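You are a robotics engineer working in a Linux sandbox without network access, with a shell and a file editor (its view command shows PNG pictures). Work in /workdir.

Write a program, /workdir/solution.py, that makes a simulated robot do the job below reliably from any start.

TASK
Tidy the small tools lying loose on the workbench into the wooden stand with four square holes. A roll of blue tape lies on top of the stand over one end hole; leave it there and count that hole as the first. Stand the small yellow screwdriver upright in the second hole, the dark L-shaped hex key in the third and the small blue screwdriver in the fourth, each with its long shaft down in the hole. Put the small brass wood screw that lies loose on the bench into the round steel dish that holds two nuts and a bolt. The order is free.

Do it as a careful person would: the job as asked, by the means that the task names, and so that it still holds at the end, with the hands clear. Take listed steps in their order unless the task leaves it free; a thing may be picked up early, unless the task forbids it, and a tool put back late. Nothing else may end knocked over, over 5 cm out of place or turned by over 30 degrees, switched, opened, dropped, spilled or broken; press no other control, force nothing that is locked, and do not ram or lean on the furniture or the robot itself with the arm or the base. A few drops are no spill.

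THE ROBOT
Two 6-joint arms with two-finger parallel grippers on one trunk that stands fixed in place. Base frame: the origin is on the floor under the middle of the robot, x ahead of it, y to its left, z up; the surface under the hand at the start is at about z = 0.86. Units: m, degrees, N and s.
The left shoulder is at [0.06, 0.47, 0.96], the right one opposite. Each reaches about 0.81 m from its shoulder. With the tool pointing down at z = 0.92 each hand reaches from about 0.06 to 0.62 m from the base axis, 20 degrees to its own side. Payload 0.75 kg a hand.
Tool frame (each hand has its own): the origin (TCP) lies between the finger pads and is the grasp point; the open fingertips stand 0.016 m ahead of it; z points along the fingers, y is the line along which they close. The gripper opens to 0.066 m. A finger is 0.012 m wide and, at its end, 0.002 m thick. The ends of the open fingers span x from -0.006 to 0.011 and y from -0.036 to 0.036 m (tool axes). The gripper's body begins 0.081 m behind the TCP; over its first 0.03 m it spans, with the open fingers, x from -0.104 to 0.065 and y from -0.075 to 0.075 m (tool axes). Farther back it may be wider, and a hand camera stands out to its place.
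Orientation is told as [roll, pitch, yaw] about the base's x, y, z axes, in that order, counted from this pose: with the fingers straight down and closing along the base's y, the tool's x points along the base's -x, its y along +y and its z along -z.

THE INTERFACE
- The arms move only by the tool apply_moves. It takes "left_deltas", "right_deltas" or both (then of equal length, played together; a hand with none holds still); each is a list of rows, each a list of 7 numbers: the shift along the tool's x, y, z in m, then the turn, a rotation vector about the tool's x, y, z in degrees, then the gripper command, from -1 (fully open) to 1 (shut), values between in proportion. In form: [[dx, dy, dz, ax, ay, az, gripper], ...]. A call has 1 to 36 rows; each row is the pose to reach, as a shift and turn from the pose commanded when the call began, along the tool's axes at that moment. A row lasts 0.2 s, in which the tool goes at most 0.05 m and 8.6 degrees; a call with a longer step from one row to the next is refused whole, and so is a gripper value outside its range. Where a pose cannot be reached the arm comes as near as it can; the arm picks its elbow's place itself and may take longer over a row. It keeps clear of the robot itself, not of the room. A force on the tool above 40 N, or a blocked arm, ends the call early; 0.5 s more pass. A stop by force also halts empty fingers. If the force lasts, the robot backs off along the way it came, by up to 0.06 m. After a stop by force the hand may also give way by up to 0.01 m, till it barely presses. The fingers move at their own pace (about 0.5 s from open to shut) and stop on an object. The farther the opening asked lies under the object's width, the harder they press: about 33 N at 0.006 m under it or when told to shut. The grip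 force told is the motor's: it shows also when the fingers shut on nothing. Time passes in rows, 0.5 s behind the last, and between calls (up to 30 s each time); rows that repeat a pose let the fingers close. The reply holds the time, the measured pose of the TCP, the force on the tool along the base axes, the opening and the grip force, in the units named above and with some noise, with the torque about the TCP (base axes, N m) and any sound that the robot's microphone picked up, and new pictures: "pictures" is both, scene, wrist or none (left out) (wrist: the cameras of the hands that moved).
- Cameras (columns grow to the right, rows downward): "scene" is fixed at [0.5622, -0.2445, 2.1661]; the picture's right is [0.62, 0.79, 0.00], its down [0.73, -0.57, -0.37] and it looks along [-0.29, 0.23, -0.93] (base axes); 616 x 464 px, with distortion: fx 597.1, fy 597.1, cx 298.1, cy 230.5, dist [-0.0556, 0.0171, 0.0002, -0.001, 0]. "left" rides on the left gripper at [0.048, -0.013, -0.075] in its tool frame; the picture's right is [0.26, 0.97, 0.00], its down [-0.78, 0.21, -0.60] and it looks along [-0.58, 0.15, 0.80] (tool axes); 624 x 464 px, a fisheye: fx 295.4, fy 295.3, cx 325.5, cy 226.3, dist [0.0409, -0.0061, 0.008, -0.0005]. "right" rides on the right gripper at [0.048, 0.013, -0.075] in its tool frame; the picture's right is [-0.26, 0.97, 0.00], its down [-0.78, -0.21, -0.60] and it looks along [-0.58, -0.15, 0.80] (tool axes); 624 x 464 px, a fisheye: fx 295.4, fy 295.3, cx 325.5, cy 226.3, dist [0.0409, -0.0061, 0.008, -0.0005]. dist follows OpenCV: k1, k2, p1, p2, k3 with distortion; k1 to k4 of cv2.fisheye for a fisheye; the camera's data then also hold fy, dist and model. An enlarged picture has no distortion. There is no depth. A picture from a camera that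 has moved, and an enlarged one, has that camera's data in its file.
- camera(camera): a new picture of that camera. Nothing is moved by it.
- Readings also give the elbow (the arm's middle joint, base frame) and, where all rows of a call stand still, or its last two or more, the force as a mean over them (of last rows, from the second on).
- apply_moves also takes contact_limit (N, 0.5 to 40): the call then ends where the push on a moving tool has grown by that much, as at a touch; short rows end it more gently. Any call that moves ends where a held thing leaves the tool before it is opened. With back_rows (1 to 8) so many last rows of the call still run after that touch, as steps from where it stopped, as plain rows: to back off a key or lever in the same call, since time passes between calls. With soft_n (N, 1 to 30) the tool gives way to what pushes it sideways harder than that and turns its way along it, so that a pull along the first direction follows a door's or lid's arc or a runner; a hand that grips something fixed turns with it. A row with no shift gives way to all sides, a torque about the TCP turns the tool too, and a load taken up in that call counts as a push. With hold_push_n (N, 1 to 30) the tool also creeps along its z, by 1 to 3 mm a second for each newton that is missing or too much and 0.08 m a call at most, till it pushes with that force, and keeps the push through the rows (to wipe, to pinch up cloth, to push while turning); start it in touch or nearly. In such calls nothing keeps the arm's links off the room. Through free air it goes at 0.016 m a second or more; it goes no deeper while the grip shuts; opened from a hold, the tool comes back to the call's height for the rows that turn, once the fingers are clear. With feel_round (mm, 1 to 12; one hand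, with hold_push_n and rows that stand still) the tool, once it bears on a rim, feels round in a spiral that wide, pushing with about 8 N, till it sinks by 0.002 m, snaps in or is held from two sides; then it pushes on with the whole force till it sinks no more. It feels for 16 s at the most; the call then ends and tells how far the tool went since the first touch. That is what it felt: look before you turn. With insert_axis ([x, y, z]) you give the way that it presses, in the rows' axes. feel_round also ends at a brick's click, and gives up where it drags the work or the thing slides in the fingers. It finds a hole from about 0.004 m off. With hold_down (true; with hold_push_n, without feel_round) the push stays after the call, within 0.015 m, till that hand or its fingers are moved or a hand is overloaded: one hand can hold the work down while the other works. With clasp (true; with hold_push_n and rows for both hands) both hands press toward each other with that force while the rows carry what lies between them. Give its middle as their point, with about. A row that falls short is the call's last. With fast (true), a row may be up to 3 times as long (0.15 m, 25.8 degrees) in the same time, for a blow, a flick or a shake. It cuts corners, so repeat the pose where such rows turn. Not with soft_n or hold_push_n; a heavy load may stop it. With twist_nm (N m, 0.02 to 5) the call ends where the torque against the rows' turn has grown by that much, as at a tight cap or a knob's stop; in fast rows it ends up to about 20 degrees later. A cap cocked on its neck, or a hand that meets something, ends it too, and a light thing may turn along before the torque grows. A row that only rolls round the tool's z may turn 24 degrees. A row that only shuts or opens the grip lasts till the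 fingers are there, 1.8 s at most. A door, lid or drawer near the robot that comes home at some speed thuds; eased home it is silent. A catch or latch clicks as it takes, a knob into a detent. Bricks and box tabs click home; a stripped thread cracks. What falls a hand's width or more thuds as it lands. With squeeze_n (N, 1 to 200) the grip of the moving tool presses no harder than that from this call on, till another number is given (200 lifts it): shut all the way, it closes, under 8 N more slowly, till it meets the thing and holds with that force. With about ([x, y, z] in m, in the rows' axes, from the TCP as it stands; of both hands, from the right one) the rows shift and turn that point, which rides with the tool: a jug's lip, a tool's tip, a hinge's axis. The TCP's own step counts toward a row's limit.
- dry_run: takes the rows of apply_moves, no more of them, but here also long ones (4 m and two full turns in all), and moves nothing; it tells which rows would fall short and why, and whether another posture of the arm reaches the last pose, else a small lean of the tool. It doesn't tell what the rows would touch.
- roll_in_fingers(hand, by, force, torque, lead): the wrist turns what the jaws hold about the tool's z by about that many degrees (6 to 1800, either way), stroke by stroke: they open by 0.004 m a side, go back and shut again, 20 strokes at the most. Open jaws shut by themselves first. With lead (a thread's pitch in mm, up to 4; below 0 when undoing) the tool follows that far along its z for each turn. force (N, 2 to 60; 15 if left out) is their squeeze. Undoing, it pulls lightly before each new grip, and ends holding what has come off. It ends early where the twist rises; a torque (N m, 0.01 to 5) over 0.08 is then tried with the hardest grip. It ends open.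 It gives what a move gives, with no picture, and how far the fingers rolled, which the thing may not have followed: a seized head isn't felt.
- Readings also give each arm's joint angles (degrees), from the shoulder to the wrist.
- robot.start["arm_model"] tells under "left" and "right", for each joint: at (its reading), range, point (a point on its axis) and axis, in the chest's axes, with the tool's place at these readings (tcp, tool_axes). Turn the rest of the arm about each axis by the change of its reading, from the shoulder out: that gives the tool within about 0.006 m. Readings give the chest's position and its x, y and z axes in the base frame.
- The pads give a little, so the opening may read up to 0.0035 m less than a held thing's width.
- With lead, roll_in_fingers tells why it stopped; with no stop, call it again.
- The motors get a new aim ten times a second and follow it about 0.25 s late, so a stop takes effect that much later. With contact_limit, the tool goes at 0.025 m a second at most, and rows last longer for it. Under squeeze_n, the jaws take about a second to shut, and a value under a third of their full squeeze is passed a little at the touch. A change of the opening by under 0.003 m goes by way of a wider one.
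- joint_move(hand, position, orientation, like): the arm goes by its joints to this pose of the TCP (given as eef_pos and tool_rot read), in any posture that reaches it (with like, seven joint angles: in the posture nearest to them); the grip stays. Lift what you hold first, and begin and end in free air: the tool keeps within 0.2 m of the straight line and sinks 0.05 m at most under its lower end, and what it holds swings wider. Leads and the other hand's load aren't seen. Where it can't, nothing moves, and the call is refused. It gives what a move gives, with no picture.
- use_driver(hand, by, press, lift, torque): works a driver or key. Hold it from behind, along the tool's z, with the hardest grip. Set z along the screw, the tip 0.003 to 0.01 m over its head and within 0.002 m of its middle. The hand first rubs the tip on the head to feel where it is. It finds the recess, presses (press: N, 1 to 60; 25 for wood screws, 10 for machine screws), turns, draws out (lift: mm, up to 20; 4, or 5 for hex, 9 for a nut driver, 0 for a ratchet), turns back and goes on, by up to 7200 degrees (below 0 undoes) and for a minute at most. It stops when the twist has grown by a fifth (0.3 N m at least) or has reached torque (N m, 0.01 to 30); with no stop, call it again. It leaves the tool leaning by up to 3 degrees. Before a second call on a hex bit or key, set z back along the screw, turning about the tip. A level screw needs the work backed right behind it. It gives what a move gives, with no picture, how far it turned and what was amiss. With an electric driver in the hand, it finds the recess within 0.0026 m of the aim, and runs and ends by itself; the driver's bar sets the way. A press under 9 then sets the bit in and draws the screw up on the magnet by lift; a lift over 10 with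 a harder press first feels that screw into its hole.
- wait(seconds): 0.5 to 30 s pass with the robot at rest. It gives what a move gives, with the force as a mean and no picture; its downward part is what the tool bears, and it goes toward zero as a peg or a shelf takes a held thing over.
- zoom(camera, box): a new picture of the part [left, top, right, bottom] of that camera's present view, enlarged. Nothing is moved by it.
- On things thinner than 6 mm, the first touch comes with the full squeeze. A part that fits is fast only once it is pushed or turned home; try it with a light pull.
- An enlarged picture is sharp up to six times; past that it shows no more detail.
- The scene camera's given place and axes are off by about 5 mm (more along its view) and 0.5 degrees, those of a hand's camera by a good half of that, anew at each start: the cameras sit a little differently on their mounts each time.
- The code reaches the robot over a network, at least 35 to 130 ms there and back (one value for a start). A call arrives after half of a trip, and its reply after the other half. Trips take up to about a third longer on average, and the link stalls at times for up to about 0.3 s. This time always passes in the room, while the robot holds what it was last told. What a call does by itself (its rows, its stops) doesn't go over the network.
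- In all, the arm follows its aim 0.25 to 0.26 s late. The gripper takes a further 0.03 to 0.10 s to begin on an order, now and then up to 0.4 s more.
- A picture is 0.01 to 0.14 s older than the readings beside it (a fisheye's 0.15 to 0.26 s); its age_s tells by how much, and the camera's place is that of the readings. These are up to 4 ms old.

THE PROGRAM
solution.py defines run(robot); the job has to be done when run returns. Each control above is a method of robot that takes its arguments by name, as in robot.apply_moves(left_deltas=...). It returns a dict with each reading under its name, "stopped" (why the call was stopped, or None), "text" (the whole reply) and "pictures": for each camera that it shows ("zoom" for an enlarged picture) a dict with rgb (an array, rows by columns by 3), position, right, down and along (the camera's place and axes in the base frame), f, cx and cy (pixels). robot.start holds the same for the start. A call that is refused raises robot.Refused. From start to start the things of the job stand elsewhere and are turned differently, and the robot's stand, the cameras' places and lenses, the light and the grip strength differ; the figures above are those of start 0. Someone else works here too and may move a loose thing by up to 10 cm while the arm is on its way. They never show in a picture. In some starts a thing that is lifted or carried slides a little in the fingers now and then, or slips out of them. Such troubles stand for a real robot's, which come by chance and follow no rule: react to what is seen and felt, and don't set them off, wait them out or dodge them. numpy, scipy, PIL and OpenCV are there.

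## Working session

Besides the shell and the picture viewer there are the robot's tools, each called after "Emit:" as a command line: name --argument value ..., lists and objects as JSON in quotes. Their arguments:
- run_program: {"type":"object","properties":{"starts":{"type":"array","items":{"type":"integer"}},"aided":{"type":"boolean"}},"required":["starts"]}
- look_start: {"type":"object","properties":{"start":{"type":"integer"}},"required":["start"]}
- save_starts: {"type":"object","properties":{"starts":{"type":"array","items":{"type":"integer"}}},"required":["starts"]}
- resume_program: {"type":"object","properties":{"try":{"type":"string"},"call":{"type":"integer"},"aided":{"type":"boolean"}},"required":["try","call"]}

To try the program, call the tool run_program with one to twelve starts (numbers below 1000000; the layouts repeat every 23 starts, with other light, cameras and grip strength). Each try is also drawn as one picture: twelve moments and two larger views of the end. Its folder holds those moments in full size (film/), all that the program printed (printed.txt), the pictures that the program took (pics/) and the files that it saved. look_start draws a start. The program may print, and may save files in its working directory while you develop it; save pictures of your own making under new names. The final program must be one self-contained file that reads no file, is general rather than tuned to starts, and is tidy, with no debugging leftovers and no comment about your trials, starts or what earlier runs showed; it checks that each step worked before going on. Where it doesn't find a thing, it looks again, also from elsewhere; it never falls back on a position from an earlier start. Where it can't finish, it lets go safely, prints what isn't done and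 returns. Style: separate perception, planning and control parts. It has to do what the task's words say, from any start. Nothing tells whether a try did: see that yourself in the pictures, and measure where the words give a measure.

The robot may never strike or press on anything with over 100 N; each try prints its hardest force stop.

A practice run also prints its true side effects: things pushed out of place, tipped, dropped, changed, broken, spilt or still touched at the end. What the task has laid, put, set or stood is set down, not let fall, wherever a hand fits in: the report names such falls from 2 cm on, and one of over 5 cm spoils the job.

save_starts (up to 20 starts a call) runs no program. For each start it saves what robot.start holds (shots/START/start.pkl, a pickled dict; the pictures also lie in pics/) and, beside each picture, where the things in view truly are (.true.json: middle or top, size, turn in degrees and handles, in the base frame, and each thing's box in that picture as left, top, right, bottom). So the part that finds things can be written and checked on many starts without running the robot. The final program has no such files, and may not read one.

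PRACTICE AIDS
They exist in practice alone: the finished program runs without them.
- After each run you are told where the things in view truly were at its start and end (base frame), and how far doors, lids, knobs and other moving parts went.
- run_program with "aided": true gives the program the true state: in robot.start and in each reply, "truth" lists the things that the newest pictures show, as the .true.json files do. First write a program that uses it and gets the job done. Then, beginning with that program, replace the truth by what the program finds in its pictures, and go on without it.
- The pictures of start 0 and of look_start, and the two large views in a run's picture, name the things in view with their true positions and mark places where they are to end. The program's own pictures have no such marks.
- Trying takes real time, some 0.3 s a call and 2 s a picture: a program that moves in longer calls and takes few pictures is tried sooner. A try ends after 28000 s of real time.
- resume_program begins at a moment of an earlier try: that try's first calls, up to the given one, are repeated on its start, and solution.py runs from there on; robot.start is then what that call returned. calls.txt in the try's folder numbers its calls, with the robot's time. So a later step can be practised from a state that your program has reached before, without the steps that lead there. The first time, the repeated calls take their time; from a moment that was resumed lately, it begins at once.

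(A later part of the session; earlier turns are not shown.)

View /tmp/m0.png

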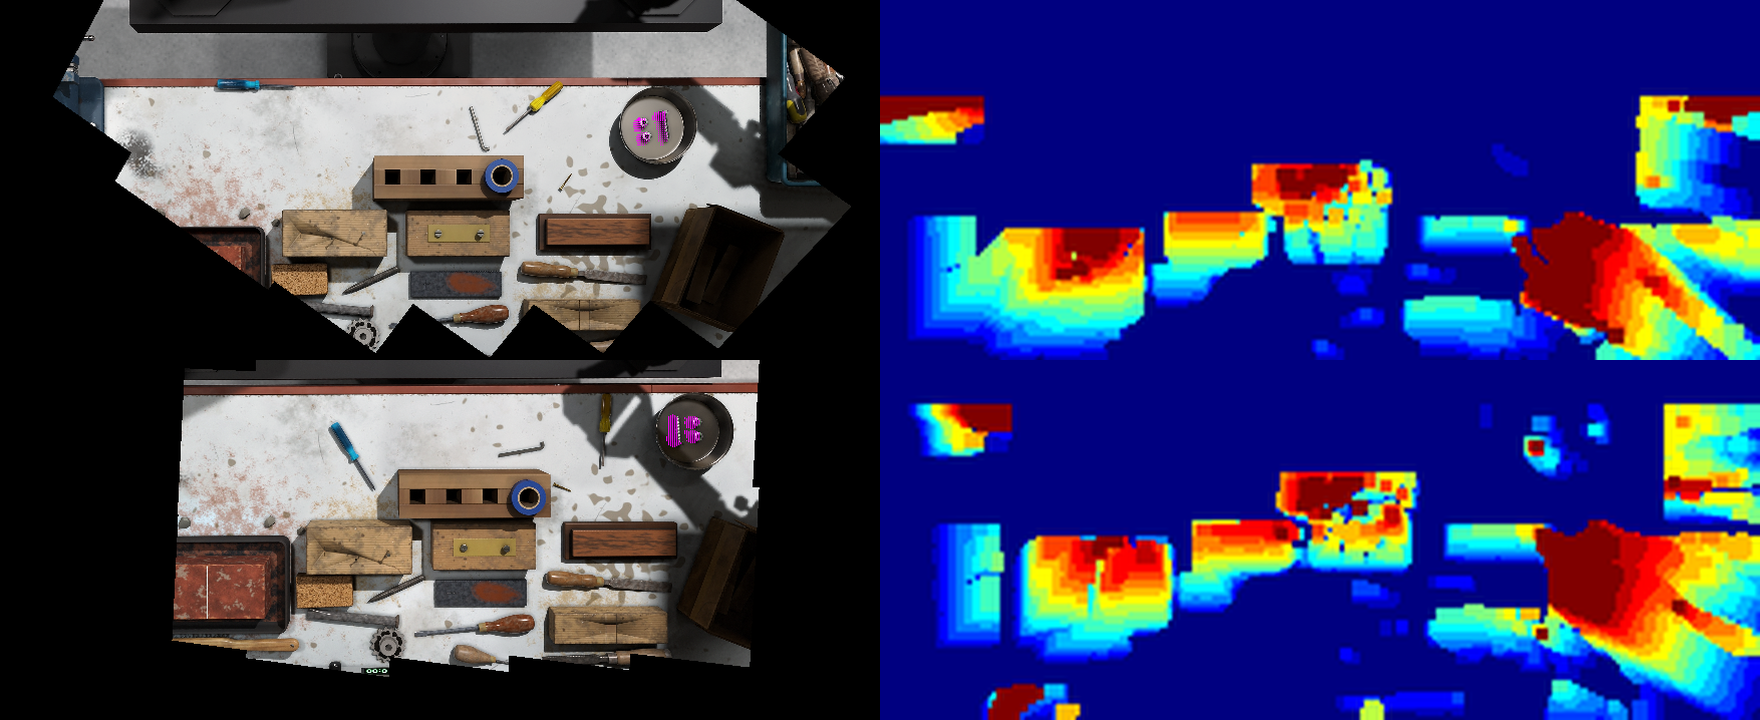

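```bash
cd /workdir && ls -la . src dev runs && cat build.py && cat src/a_geometry.py
```

```text
.:
total 72
drwxr-xr-x  8 agent agent  4096 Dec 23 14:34 .
drwxr-xr-x 22 root  root   4096 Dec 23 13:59 ..
-rw-r--r--  1 agent agent  1286 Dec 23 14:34 build.py
drwxr-xr-x  2 agent agent  4096 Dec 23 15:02 dev
-rw-r--r--  1 agent agent  2637 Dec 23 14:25 exp1.py
-rw-r--r--  1 agent agent   528 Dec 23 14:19 mont.py
drwxr-xr-x  2 agent agent  4096 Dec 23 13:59 pics
drwxr-xr-x  7 agent agent  4096 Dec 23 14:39 runs
drwxr-xr-x 42 agent agent  4096 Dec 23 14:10 shots
-rw-r--r--  1 agent agent 22780 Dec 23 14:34 solution.py
drwxr-xr-x  2 agent agent  4096 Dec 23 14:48 src
drwxr-xr-x  3 agent agent  4096 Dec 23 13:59 start0
-rw-r--r--  1 agent agent   287 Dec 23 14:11 tr.py

dev:
total 92
drwxr-xr-x 2 agent agent  4096 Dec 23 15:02 .
drwxr-xr-x 8 agent agent  4096 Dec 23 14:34 ..
-rw-r--r-- 1 agent agent  1919 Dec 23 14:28 ba.py
-rw-r--r-- 1 agent agent  2385 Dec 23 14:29 ba2.py
-rw-r--r-- 1 agent agent  2278 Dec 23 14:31 ba3.py
-rw-r--r-- 1 agent agent  3344 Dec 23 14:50 ba4.py
-rw-r--r-- 1 agent agent  1019 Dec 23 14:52 ba5.py
-rw-r--r-- 1 agent agent  2218 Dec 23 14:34 exp2.py
-rw-r--r-- 1 agent agent  1173 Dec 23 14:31 lag.py
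-rw-r--r-- 1 agent agent 43439 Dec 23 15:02 lib.py
-rw-r--r-- 1 agent agent  1376 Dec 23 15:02 t1.py
-rw-r--r-- 1 agent agent  1390 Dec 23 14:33 tips.py
-rw-r--r-- 1 agent agent   348 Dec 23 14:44 u.py

runs:
total 28
drwxr-xr-x 7 agent agent 4096 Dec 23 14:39 .
drwxr-xr-x 8 agent agent 4096 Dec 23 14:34 ..
drwxr-xr-x 4 agent agent 4096 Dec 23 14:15 003_start0
drwxr-xr-x 4 agent agent 4096 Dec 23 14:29 004_start3
drwxr-xr-x 4 agent agent 4096 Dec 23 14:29 004_start6
drwxr-xr-x 4 agent agent 4096 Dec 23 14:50 005_start1
drwxr-xr-x 4 agent agent 4096 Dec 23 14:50 005_start19

src:
total 56
drwxr-xr-x 2 agent agent  4096 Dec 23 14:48 .
drwxr-xr-x 8 agent agent  4096 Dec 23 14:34 ..
-rw-r--r-- 1 agent agent  7998 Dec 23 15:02 a_geometry.py
-rw-r--r-- 1 agent agent 11463 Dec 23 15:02 b_calibration.py
-rw-r--r-- 1 agent agent 18162 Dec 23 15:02 c_detection.py
-rw-r--r-- 1 agent agent  5641 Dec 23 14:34 f_control.py
import sys,glob,re
mode=sys.argv[1] if len(sys.argv)>1 else 'dev'
s=''.join(open(f).read() for f in sorted(glob.glob('/workdir/src/*.py')))
if mode=='final':
    s=''.join(l for l in s.splitlines(True) if not l.strip().startswith('dbg('))
    assert 'dbg' not in s
    open('/workdir/solution.py','w').write(s)
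else:
    s+='''
np.set_printoptions(precision=3,suppress=True,linewidth=200)
def dbg(*a): print('  .',*[round(float(x),4) if isinstance(x,(float,np.floating)) else x for x in a],flush=True)
'''
    open('/workdir/dev/lib.py','w').write(s)
    if mode=='lib': sys.exit()
    if mode!='dev': s+=open(mode).read()
    s+='''
import pickle
class Rec:
    def __init__(s,r): s.r=r;s.start=r.start;s.Refused=r.Refused;s.f=open('log.pkl','wb');pickle.dump(('start',{},r.start),s.f);s.n=0
    def __getattr__(s,name):
        def call(**k):
            s.n+=1
            try:o=getattr(s.r,name)(**k)
            except s.r.Refused as e:
                print('REFUSED',name,e);pickle.dump((name,k,str(e)),s.f);s.f.flush();raise
            pickle.dump((name,k,o),s.f);s.f.flush()
            return o
        return call
_run=run
def run(robot):
    global dbg
    r=Rec(robot);d=dbg
    dbg=lambda *a:d('[%d]'%r.n,*a)
    _run(r)
'''
    open('/workdir/solution.py','w').write(s)
"""Stand two screwdrivers and a hex key in the tool stand and put the brass screw in the dish.

Parts: geometry, perception, planning, control and the job itself. Lengths are in metres.
"""
import itertools
from dataclasses import dataclass

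import cv2
import numpy as np
from scipy import ndimage, optimize, sparse
from scipy.spatial.transform import Rotation

# ======================================================================================
# Geometry
# ======================================================================================

BENCH_Z = 0.86
UP = np.array([0.0, 0.0, 1.0])
FINGERS_DOWN = np.diag([-1.0, 1.0, -1.0])
SIDE = {"left": 1.0, "right": -1.0}
OTHER = {"left": "right", "right": "left"}


def unit(v):
    v = np.asarray(v, float)
    return v / np.maximum(np.linalg.norm(v, axis=-1, keepdims=True), 1e-12)


def heading(angle):
    return np.array([np.cos(angle), np.sin(angle), 0.0])


def wrap(angle):
    return (angle + np.pi) % (2 * np.pi) - np.pi


def turn(vector):
    """Rotation matrix of a rotation vector in radians."""
    return cv2.Rodrigues(np.asarray(vector, float).reshape(3, 1))[0]


def turn_of(matrix):
    return Rotation.from_matrix(matrix).as_rotvec()


def pose(rotation, position):
    out = np.eye(4)
    out[:3, :3], out[:3, 3] = rotation, position
    return out


def inverse(frame):
    return pose(frame[:3, :3].T, -frame[:3, :3].T @ frame[:3, 3])


def shifted(frame, shift):
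    return pose(frame[:3, :3], frame[:3, 3] + shift)


def place(frame, points):
    return np.asarray(points, float) @ frame[:3, :3].T + frame[:3, 3]


def blend(a, b, share):
    rotation = a[:3, :3] @ turn(share * turn_of(a[:3, :3].T @ b[:3, :3]))
    return pose(rotation, a[:3, 3] + share * (b[:3, 3] - a[:3, 3]))


def gap(a, b):
    """Distance and angle in degrees between two poses."""
    angle = np.linalg.norm(turn_of(a[:3, :3].T @ b[:3, :3]))
    return np.linalg.norm(a[:3, 3] - b[:3, 3]), np.degrees(angle)


def read_pose(reply, hand):
    rotation = Rotation.from_euler("xyz", reply[hand + "_tool_rot"], degrees=True).as_matrix()
    return pose(rotation @ FINGERS_DOWN, reply[hand + "_eef_pos"])


def read_joints(reply, hand):
    return np.radians(np.delete(reply[hand + "_joint angles"], 2))


def nearest_rotation(matrix):
    u, _, vt = np.linalg.svd(np.asarray(matrix, float))
    return u @ vt


class View:
    """A picture with its lens and the pose of its camera."""

    def __init__(self, picture, frame=None):
        self.rgb = np.ascontiguousarray(picture["rgb"], np.uint8)
        self.focal = np.array([picture["f"], picture.get("fy", picture["f"])], float)
        self.middle = np.array([picture["cx"], picture["cy"]], float)
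        self.model = picture.get("model")
        self.dist = np.asarray(picture.get("dist", np.zeros(5)), float)
        axes = np.column_stack([picture["right"], picture["down"], picture["along"]])
        self.given = pose(nearest_rotation(axes), picture["position"])
        self.frame = self.given if frame is None else frame

    def pixels(self, local):
        """Pixels of points given in the camera's own frame."""
        x, y, z = local[..., 0], local[..., 1], local[..., 2]
        k = self.dist
        if self.model == "fisheye":
            radius = np.maximum(np.hypot(x, y), 1e-9)
            angle = np.arctan2(radius, z)
            a2 = angle * angle
            scale = angle * (1 + a2 * (k[0] + a2 * (k[1] + a2 * (k[2] + a2 * k[3])))) / radius
            u, v = x * scale, y * scale
        else:
            z = np.maximum(z, 1e-4)
            x, y = x / z, y / z
            r2 = x * x + y * y
            scale = 1 + r2 * (k[0] + r2 * (k[1] + r2 * k[4]))
            u = x * scale + 2 * k[2] * x * y + k[3] * (r2 + 2 * x * x)
            v = y * scale + k[2] * (r2 + 2 * y * y) + 2 * k[3] * x * y
        return np.stack([u, v], -1) * self.focal + self.middle

    def project(self, points):
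        return self.pixels(place(inverse(self.frame), points))

    def local_rays(self, pixels):
        points = ((np.asarray(pixels, float) - self.middle) / self.focal).reshape(-1, 1, 2)
        if self.model == "fisheye":
            flat = cv2.fisheye.undistortPoints(points, np.eye(3), self.dist)
        else:
            flat = cv2.undistortPoints(points, np.eye(3), self.dist)
        return unit(np.column_stack([flat.reshape(-1, 2), np.ones(len(flat))]))

    def rays(self, pixels):
        return self.local_rays(pixels) @ self.frame[:3, :3].T

    def on_level(self, pixels, height):
        rays, eye = self.rays(pixels), self.frame[:3, 3]
        return eye + rays * ((height - eye[2]) / rays[:, 2])[:, None]

    def shows(self, pixels, margin=1):
        rows, columns = self.rgb.shape[:2]
        u, v = pixels[..., 0], pixels[..., 1]
        inside = (u >= margin) & (u <= columns - 1 - margin) & (v >= margin) & (v <= rows - 1 - margin)
        if self.model == "fisheye":
            inside &= np.linalg.norm((pixels - self.middle) / self.focal, axis=-1) < 1.12
        return inside


def angle_about(axis, a, b):
    """The turn about an axis that takes direction a toward direction b."""
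    return np.arctan2(np.linalg.det([axis, a, b]), a @ b - (a @ axis) * (b @ axis))


class Chain:
    """Kinematics of one arm from the robot's model, with offsets of its joints and a shift of its foot."""

    def __init__(self, start, hand, offsets=0.0, shift=0.0):
        model = start["arm_model"][hand]
        chest = pose(np.array(start["chest axes"], float).T, np.add(start["chest position"], shift))
        self.limits = np.radians(np.delete(model["range"], 2, axis=0))
        self.points = place(chest, np.delete(model["point"], 2, axis=0))
        self.axes = unit(np.delete(model["axis"], 2, axis=0) @ chest[:3, :3].T)
        self.tool = chest @ pose(nearest_rotation(np.array(model["tool_axes"]).T), model["tcp"])
        self.tool, self.points, self.axes = self.forward(offsets - np.radians(np.delete(model["at"], 2)))
        ahead = np.cross(self.axes[1], UP)
        self.ahead = ahead * np.sign(ahead[0])
        self.wrist_axes = nearest_rotation(np.column_stack([*self.axes[3:5], np.cross(*self.axes[3:5])]))

    def forward(self, joints):
        """The tool's pose, and a point on each joint's axis with that axis."""
        rotation, shift = np.eye(3), np.zeros(3)
        points, axes = np.empty((6, 3)), np.empty((6, 3))
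        for i, angle in enumerate(joints):
            points[i], axes[i] = rotation @ self.points[i] + shift, rotation @ self.axes[i]
            rotation = rotation @ turn(self.axes[i] * angle)
            shift = points[i] - rotation @ self.points[i]
        return pose(rotation, shift) @ self.tool, points, axes

    def solve(self, goal):
        """The joint angles that reach a pose with the elbow up and the wrist bent forward, or None."""
        axes, (shoulder, elbow, wrist) = self.axes, self.points[[1, 2, 4]]
        upper, lower = elbow - shoulder, wrist - elbow
        reach = place(goal @ inverse(self.tool), wrist) - shoulder
        bend = (reach @ reach - upper @ upper - lower @ lower) / (2 * np.linalg.norm(upper) * np.linalg.norm(lower))
        if abs(bend) >= 1:
            return None
        first = angle_about(axes[0], self.ahead, reach)
        third = np.arccos(bend) - angle_about(axes[2], upper, lower)
        swivel, fold = turn(axes[0] * first), turn(axes[2] * third)
        second = angle_about(axes[1], upper + fold @ lower, swivel.T @ reach)
        rest = (swivel @ turn(axes[1] * second) @ fold).T @ goal[:3, :3] @ self.tool[:3, :3].T
        rest = self.wrist_axes.T @ rest @ self.wrist_axes
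        lead = angle_about(axes[4], axes[3] * np.sign(axes[3] @ axes[5]), axes[5])
        rest = rest @ turn([0, lead, 0])
        return np.array([first, second, third, np.arctan2(rest[1, 0], -rest[2, 0]),
                         np.arccos(np.clip(rest[0, 0], -1, 1)) - lead,
                         np.arctan2(rest[0, 1], rest[0, 2]) * np.sign(axes[3] @ axes[5])])
```

```bash
cd /workdir && cat src/b_calibration.py
```

```text
# ======================================================================================
# Perception: where the hands and the cameras truly are
# ======================================================================================

FINGERTIP_CORNERS = np.array([[0.0098, -0.033, 0.016], [0.0098, 0.033, 0.016]])


def small_motion(values):
    return pose(turn(values[:3]), values[3:])


def find_fingertips(views, mount):
    """Pixels of the open fingers' corners, which stay dark while the background changes."""
    brightest = np.max([view.rgb.mean(-1) for view in views], axis=0).astype(np.float32)
    half, scale, corners = 28, 6, []
    for corner in FINGERTIP_CORNERS:
        outward = corner + [0.001, -0.001 * np.sign(corner[1]), 0]
        guess, beyond = views[0].pixels(place(inverse(mount), [corner, outward]))
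        patch = cv2.getRectSubPix(brightest, (2 * half, 2 * half), tuple(guess))
        patch = cv2.resize(patch, None, fx=scale, fy=scale, interpolation=cv2.INTER_CUBIC)
        labels, count = ndimage.label(patch < np.percentile(patch, [3, 70]).mean())
        if count == 0:
            return None
        rows, columns = np.nonzero(labels == 1 + np.argmax(np.bincount(labels.ravel())[1:]))
        spots = (np.column_stack([columns, rows]) + 0.5) / scale - half
        spot = spots[np.argmax(spots @ (beyond - guess))]
        if np.abs(spot).max() > half - 1:
            return None
        corners.append(guess + spot)
    return np.array(corners)


def bench_features(view):
    """SIFT features of a view, taken from its projection onto the bench."""
    step, corner = 0.001, np.array([0.2, -0.6, BENCH_Z + 0.02])
    rows, columns = np.mgrid[:750, :1250].astype(np.float32)
    pixels = view.project(corner + step * np.dstack([rows, columns, 0 * rows])).astype(np.float32)
    flat = cv2.remap(view.rgb, pixels, None, cv2.INTER_CUBIC)
    dark = cv2.morphologyEx(np.uint8(flat.max(-1) < 75), cv2.MORPH_OPEN, np.ones((15, 15)))
    usable = cv2.erode(np.uint8(view.shows(pixels, 3) & (dark == 0)), np.ones((13, 13)))
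    sift = cv2.SIFT_create(1500, contrastThreshold=0.015)
    keys, looks = sift.detectAndCompute(cv2.cvtColor(flat, cv2.COLOR_RGB2GRAY), usable)
    if len(keys) < 10:
        return None
    places = corner + step * np.array([[key.pt[1], key.pt[0], 0] for key in keys])
    return places, view.local_rays(view.project(places)), looks, np.radians([key.angle for key in keys])


def track_features(views):
    """For each sighting of a feature that several views share: its view, its track and its ray in the camera."""
    features = {i: found for i, found in enumerate(map(bench_features, views)) if found is not None}
    counts = [len(found[0]) for found in features.values()]
    firsts = dict(zip(features, np.cumsum([0] + counts)))
    matcher, links = cv2.BFMatcher(), []
    for (i, one), (j, other) in itertools.combinations(features.items(), 2):
        if gap(views[i].frame, views[j].frame)[0] < 0.04:
            continue
        pairs = [(best.queryIdx, best.trainIdx) for best, second in matcher.knnMatch(one[2], other[2], k=2)
                 if best.distance < 0.7 * second.distance]
        links += [(firsts[i] + a, firsts[j] + b) for a, b in pairs
                  if np.linalg.norm(one[0][a] - other[0][b]) < 0.1 and abs(wrap(one[3][a] - other[3][b])) < 0.4]
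    if len(links) < 100:
        return None
    graph = sparse.coo_matrix((np.ones(len(links)), np.transpose(links)), shape=(sum(counts),) * 2)
    tracks = sparse.csgraph.connected_components(graph, directed=False)[1]
    shared = np.bincount(tracks)[tracks] > 1
    rays = np.vstack([found[1] for found in features.values()])
    return np.repeat(list(features), counts)[shared], np.unique(tracks[shared], return_inverse=True)[1], rays[shared]


class Bundle:
    """Rays of tracked features, which meet in points when the cameras' poses are right."""

    def __init__(self, views, tracks, rays):
        self.views, self.tracks, self.rays = views, tracks, rays
        self.adder = sparse.csr_matrix((np.ones(len(tracks)), (tracks, np.arange(len(tracks)))))
        self.weights, self.misses, self.points = np.ones(len(tracks)), None, None

    def total(self, values):
        return (self.adder @ values.reshape(len(values), -1)).reshape(-1, *values.shape[1:])

    def equations(self, frames, softness):
        """Normal equations for a small turn and shift of each view; misses over softness pixels count less."""
        eyes, rays = frames[self.views, :3, 3], np.einsum("nij,nj->ni", frames[self.views, :3, :3], self.rays)
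        across = np.eye(3) - rays[:, :, None] * rays[:, None, :]
        for _ in range(4):
            pull = across * self.weights[:, None, None]
            slack = np.linalg.inv(self.total(pull) + 1e-9 * np.eye(3))
            self.points = (slack @ self.total(pull @ eyes[..., None]))[..., 0]
            sight = self.points[self.tracks] - eyes
            depths = np.maximum((sight * rays).sum(1), 0.1)
            offsets = sight - depths[:, None] * rays
            pixel = np.minimum(depths, 0.3) / 300
            self.misses = np.linalg.norm(offsets, axis=1) / pixel
            self.weights = 2 / pixel ** 2 / (1 + (self.misses / softness) ** 2)
        slopes = np.concatenate([depths[:, None, None] * np.cross(np.eye(3), rays[:, None, :]), -across], axis=2)
        count, place_of = len(rays), np.arange(len(rays) + 1)
        by_view = sparse.bsr_matrix((slopes, self.views, place_of), shape=(3 * count, 6 * len(frames)))
        pulled = sparse.bsr_matrix((pull @ slopes, self.views, place_of), shape=by_view.shape)
        by_point = (sparse.kron(self.adder, np.eye(3)) @ pulled).toarray()
        eased_off = (slack @ by_point.reshape(len(slack), 3, -1)).reshape(by_point.shape)
        return (by_view.T @ pulled).toarray() - by_point.T @ eased_off, pulled.T @ offsets.ravel()


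def bench_level(points):
    """The height of the lowest level on which many of the points lie, or None."""
    heights = points[np.abs(points[:, 2] - BENCH_Z) < 0.04, 2]
    crowd = np.array([np.sum(np.abs(heights - height) < 0.001) for height in heights])
    if len(heights) == 0 or crowd.max() < 15:
        return None
    lowest = heights[crowd > 0.3 * crowd.max()].min()
    return np.median(heights[np.abs(heights - lowest - 0.001) < 0.003])


class Calibration:
    """Offsets of the arms' joints and feet and of the cameras' mounts, fitted to what the cameras see.

    Heights are counted so that the bench top, as it is measured, lies at BENCH_Z.
    """

    JOINTS = {"left": slice(0, 6), "right": slice(6, 12)}
    MOUNTS = {"left": slice(12, 18), "right": slice(18, 24), "scene": slice(24, 30)}
    FEET = {"left": slice(30, 33), "right": slice(33, 36)}
    SPREAD = np.concatenate([np.radians([0.5, 0.5, 0.5, 3, 3, 3] * 2), [0.005, 0.005, 0.005, 0.003, 0.003, 0.005] * 2,
                             [0.009, 0.009, 0.009, 0.005, 0.005, 0.012], [0.003] * 6])
    JITTER = np.array([0.001, 0.001, 0.001, 0.0005, 0.0005, 0.0005])

    def __init__(self, start):
        self.start = start
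        self.read_chains = {hand: Chain(start, hand) for hand in SIDE}
        self.given_mounts = {hand: inverse(read_pose(start, hand)) @ View(start["pictures"][hand]).given
                             for hand in SIDE}
        self.rise = np.zeros(3)
        self.adopt(np.zeros(len(self.SPREAD)))

    def adopt(self, values):
        self.values = values
        self.chains = {hand: Chain(self.start, hand, values[self.JOINTS[hand]], values[self.FEET[hand]] + self.rise)
                       for hand in SIDE}

    def mount(self, hand):
        return self.given_mounts[hand] @ small_motion(self.values[self.MOUNTS[hand]])

    def correction(self, hand, joints):
        """The motion that takes a hand from where it is read to where it is."""
        return self.chains[hand].forward(joints)[0] @ inverse(self.read_chains[hand].forward(joints)[0])

    def camera_frame(self, camera, given, joints):
        frame = given @ small_motion(self.values[self.MOUNTS[camera]])
        return shifted(frame, self.rise) if camera == "scene" else self.correction(camera, joints) @ frame

    def predict(self, values, shots, tips):
        """Under these values: the views' poses, and by how many pixels the fingertips miss their pictures."""
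        self.adopt(values)
        frames = np.array([self.camera_frame(camera, view.given, joints) for camera, view, joints in shots])
        misses = [view.pixels(place(inverse(self.mount(hand)), FINGERTIP_CORNERS)) - corners
                  for hand, view, corners in tips]
        return frames, np.ravel(misses)

    def fit(self, shots):
        """Fits to (camera, view, joints) taken with open fingers; tells whether the views then agree."""
        sightings = track_features([view for _, view, _ in shots])
        if sightings is None:
            return False
        bundle, tips = Bundle(*sightings), []
        for hand in SIDE:
            views = [view for camera, view, _ in shots if camera == hand]
            corners = find_fingertips(views, self.given_mounts[hand])
            if corners is not None:
                tips.append((hand, views[0], corners))
        cameras = np.array([camera for camera, _, _ in shots])
        spread = np.concatenate([self.SPREAD, np.outer(np.where(cameras == "scene", 1e-3, 1), self.JITTER).ravel()])
        known = len(self.values)
        state = np.concatenate([self.values, np.zeros(6 * len(shots))])
        for softness in (30, 20, 10, 5, 3, 2, 1, 1, 0.7, 0.5, 0.5, 0.5):
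            frames, tip_misses = self.predict(state[:known], shots, tips)
            slope, tip_slope = np.eye(6 * len(shots), len(state), known), np.zeros((len(tip_misses), len(state)))
            for i, step in enumerate(1e-5 * np.eye(known)):
                moved, moved_misses = self.predict(state[:known] + step, shots, tips)
                turns = turn_of(moved[:, :3, :3] @ frames[:, :3, :3].transpose(0, 2, 1))
                slope[:, i] = np.hstack([turns, (moved - frames)[:, :3, 3]]).ravel() / 1e-5
                tip_slope[:, i] = (moved_misses - tip_misses) / 1e-5
            for frame, jitter in zip(frames, state[known:].reshape(-1, 6)):
                frame[:] = pose(turn(jitter[:3]) @ frame[:3, :3], frame[:3, 3] + jitter[3:])
            stiffness, force = bundle.equations(frames, softness)
            state = state - np.linalg.solve(
                slope.T @ stiffness @ slope + 2 * tip_slope.T @ tip_slope + np.diag(spread ** -2),
                slope.T @ force + 2 * tip_slope.T @ tip_misses + state / spread ** 2)
        level = bench_level(bundle.points[bundle.total(1.0 * (bundle.misses < 1)) >= 3])
        if level is not None:
            self.rise = self.rise + (BENCH_Z - level) * UP
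        for (_, view, _), frame in zip(shots, self.predict(state[:known], shots, tips)[0]):
            view.frame = frame
        agree = [bundle.misses[cameras[bundle.views] == camera] < 1 for camera in self.MOUNTS]
        dbg("calibration", [(len(s), round(float(s.mean()), 2)) for s in agree], tip_misses.round(1), level, "jitter", 1000 * state[known:].reshape(-1, 6)[cameras != "scene"].std(0))
        dbg(np.degrees(self.values[:12]).round(2), *[np.r_[np.degrees(self.values[m][:3]), 1000 * self.values[m][3:]].round(1) for m in self.MOUNTS.values()], self.values[30:] * 1000)
        return all(share.sum() > 100 and share.mean() > 0.5 for share in agree)
```

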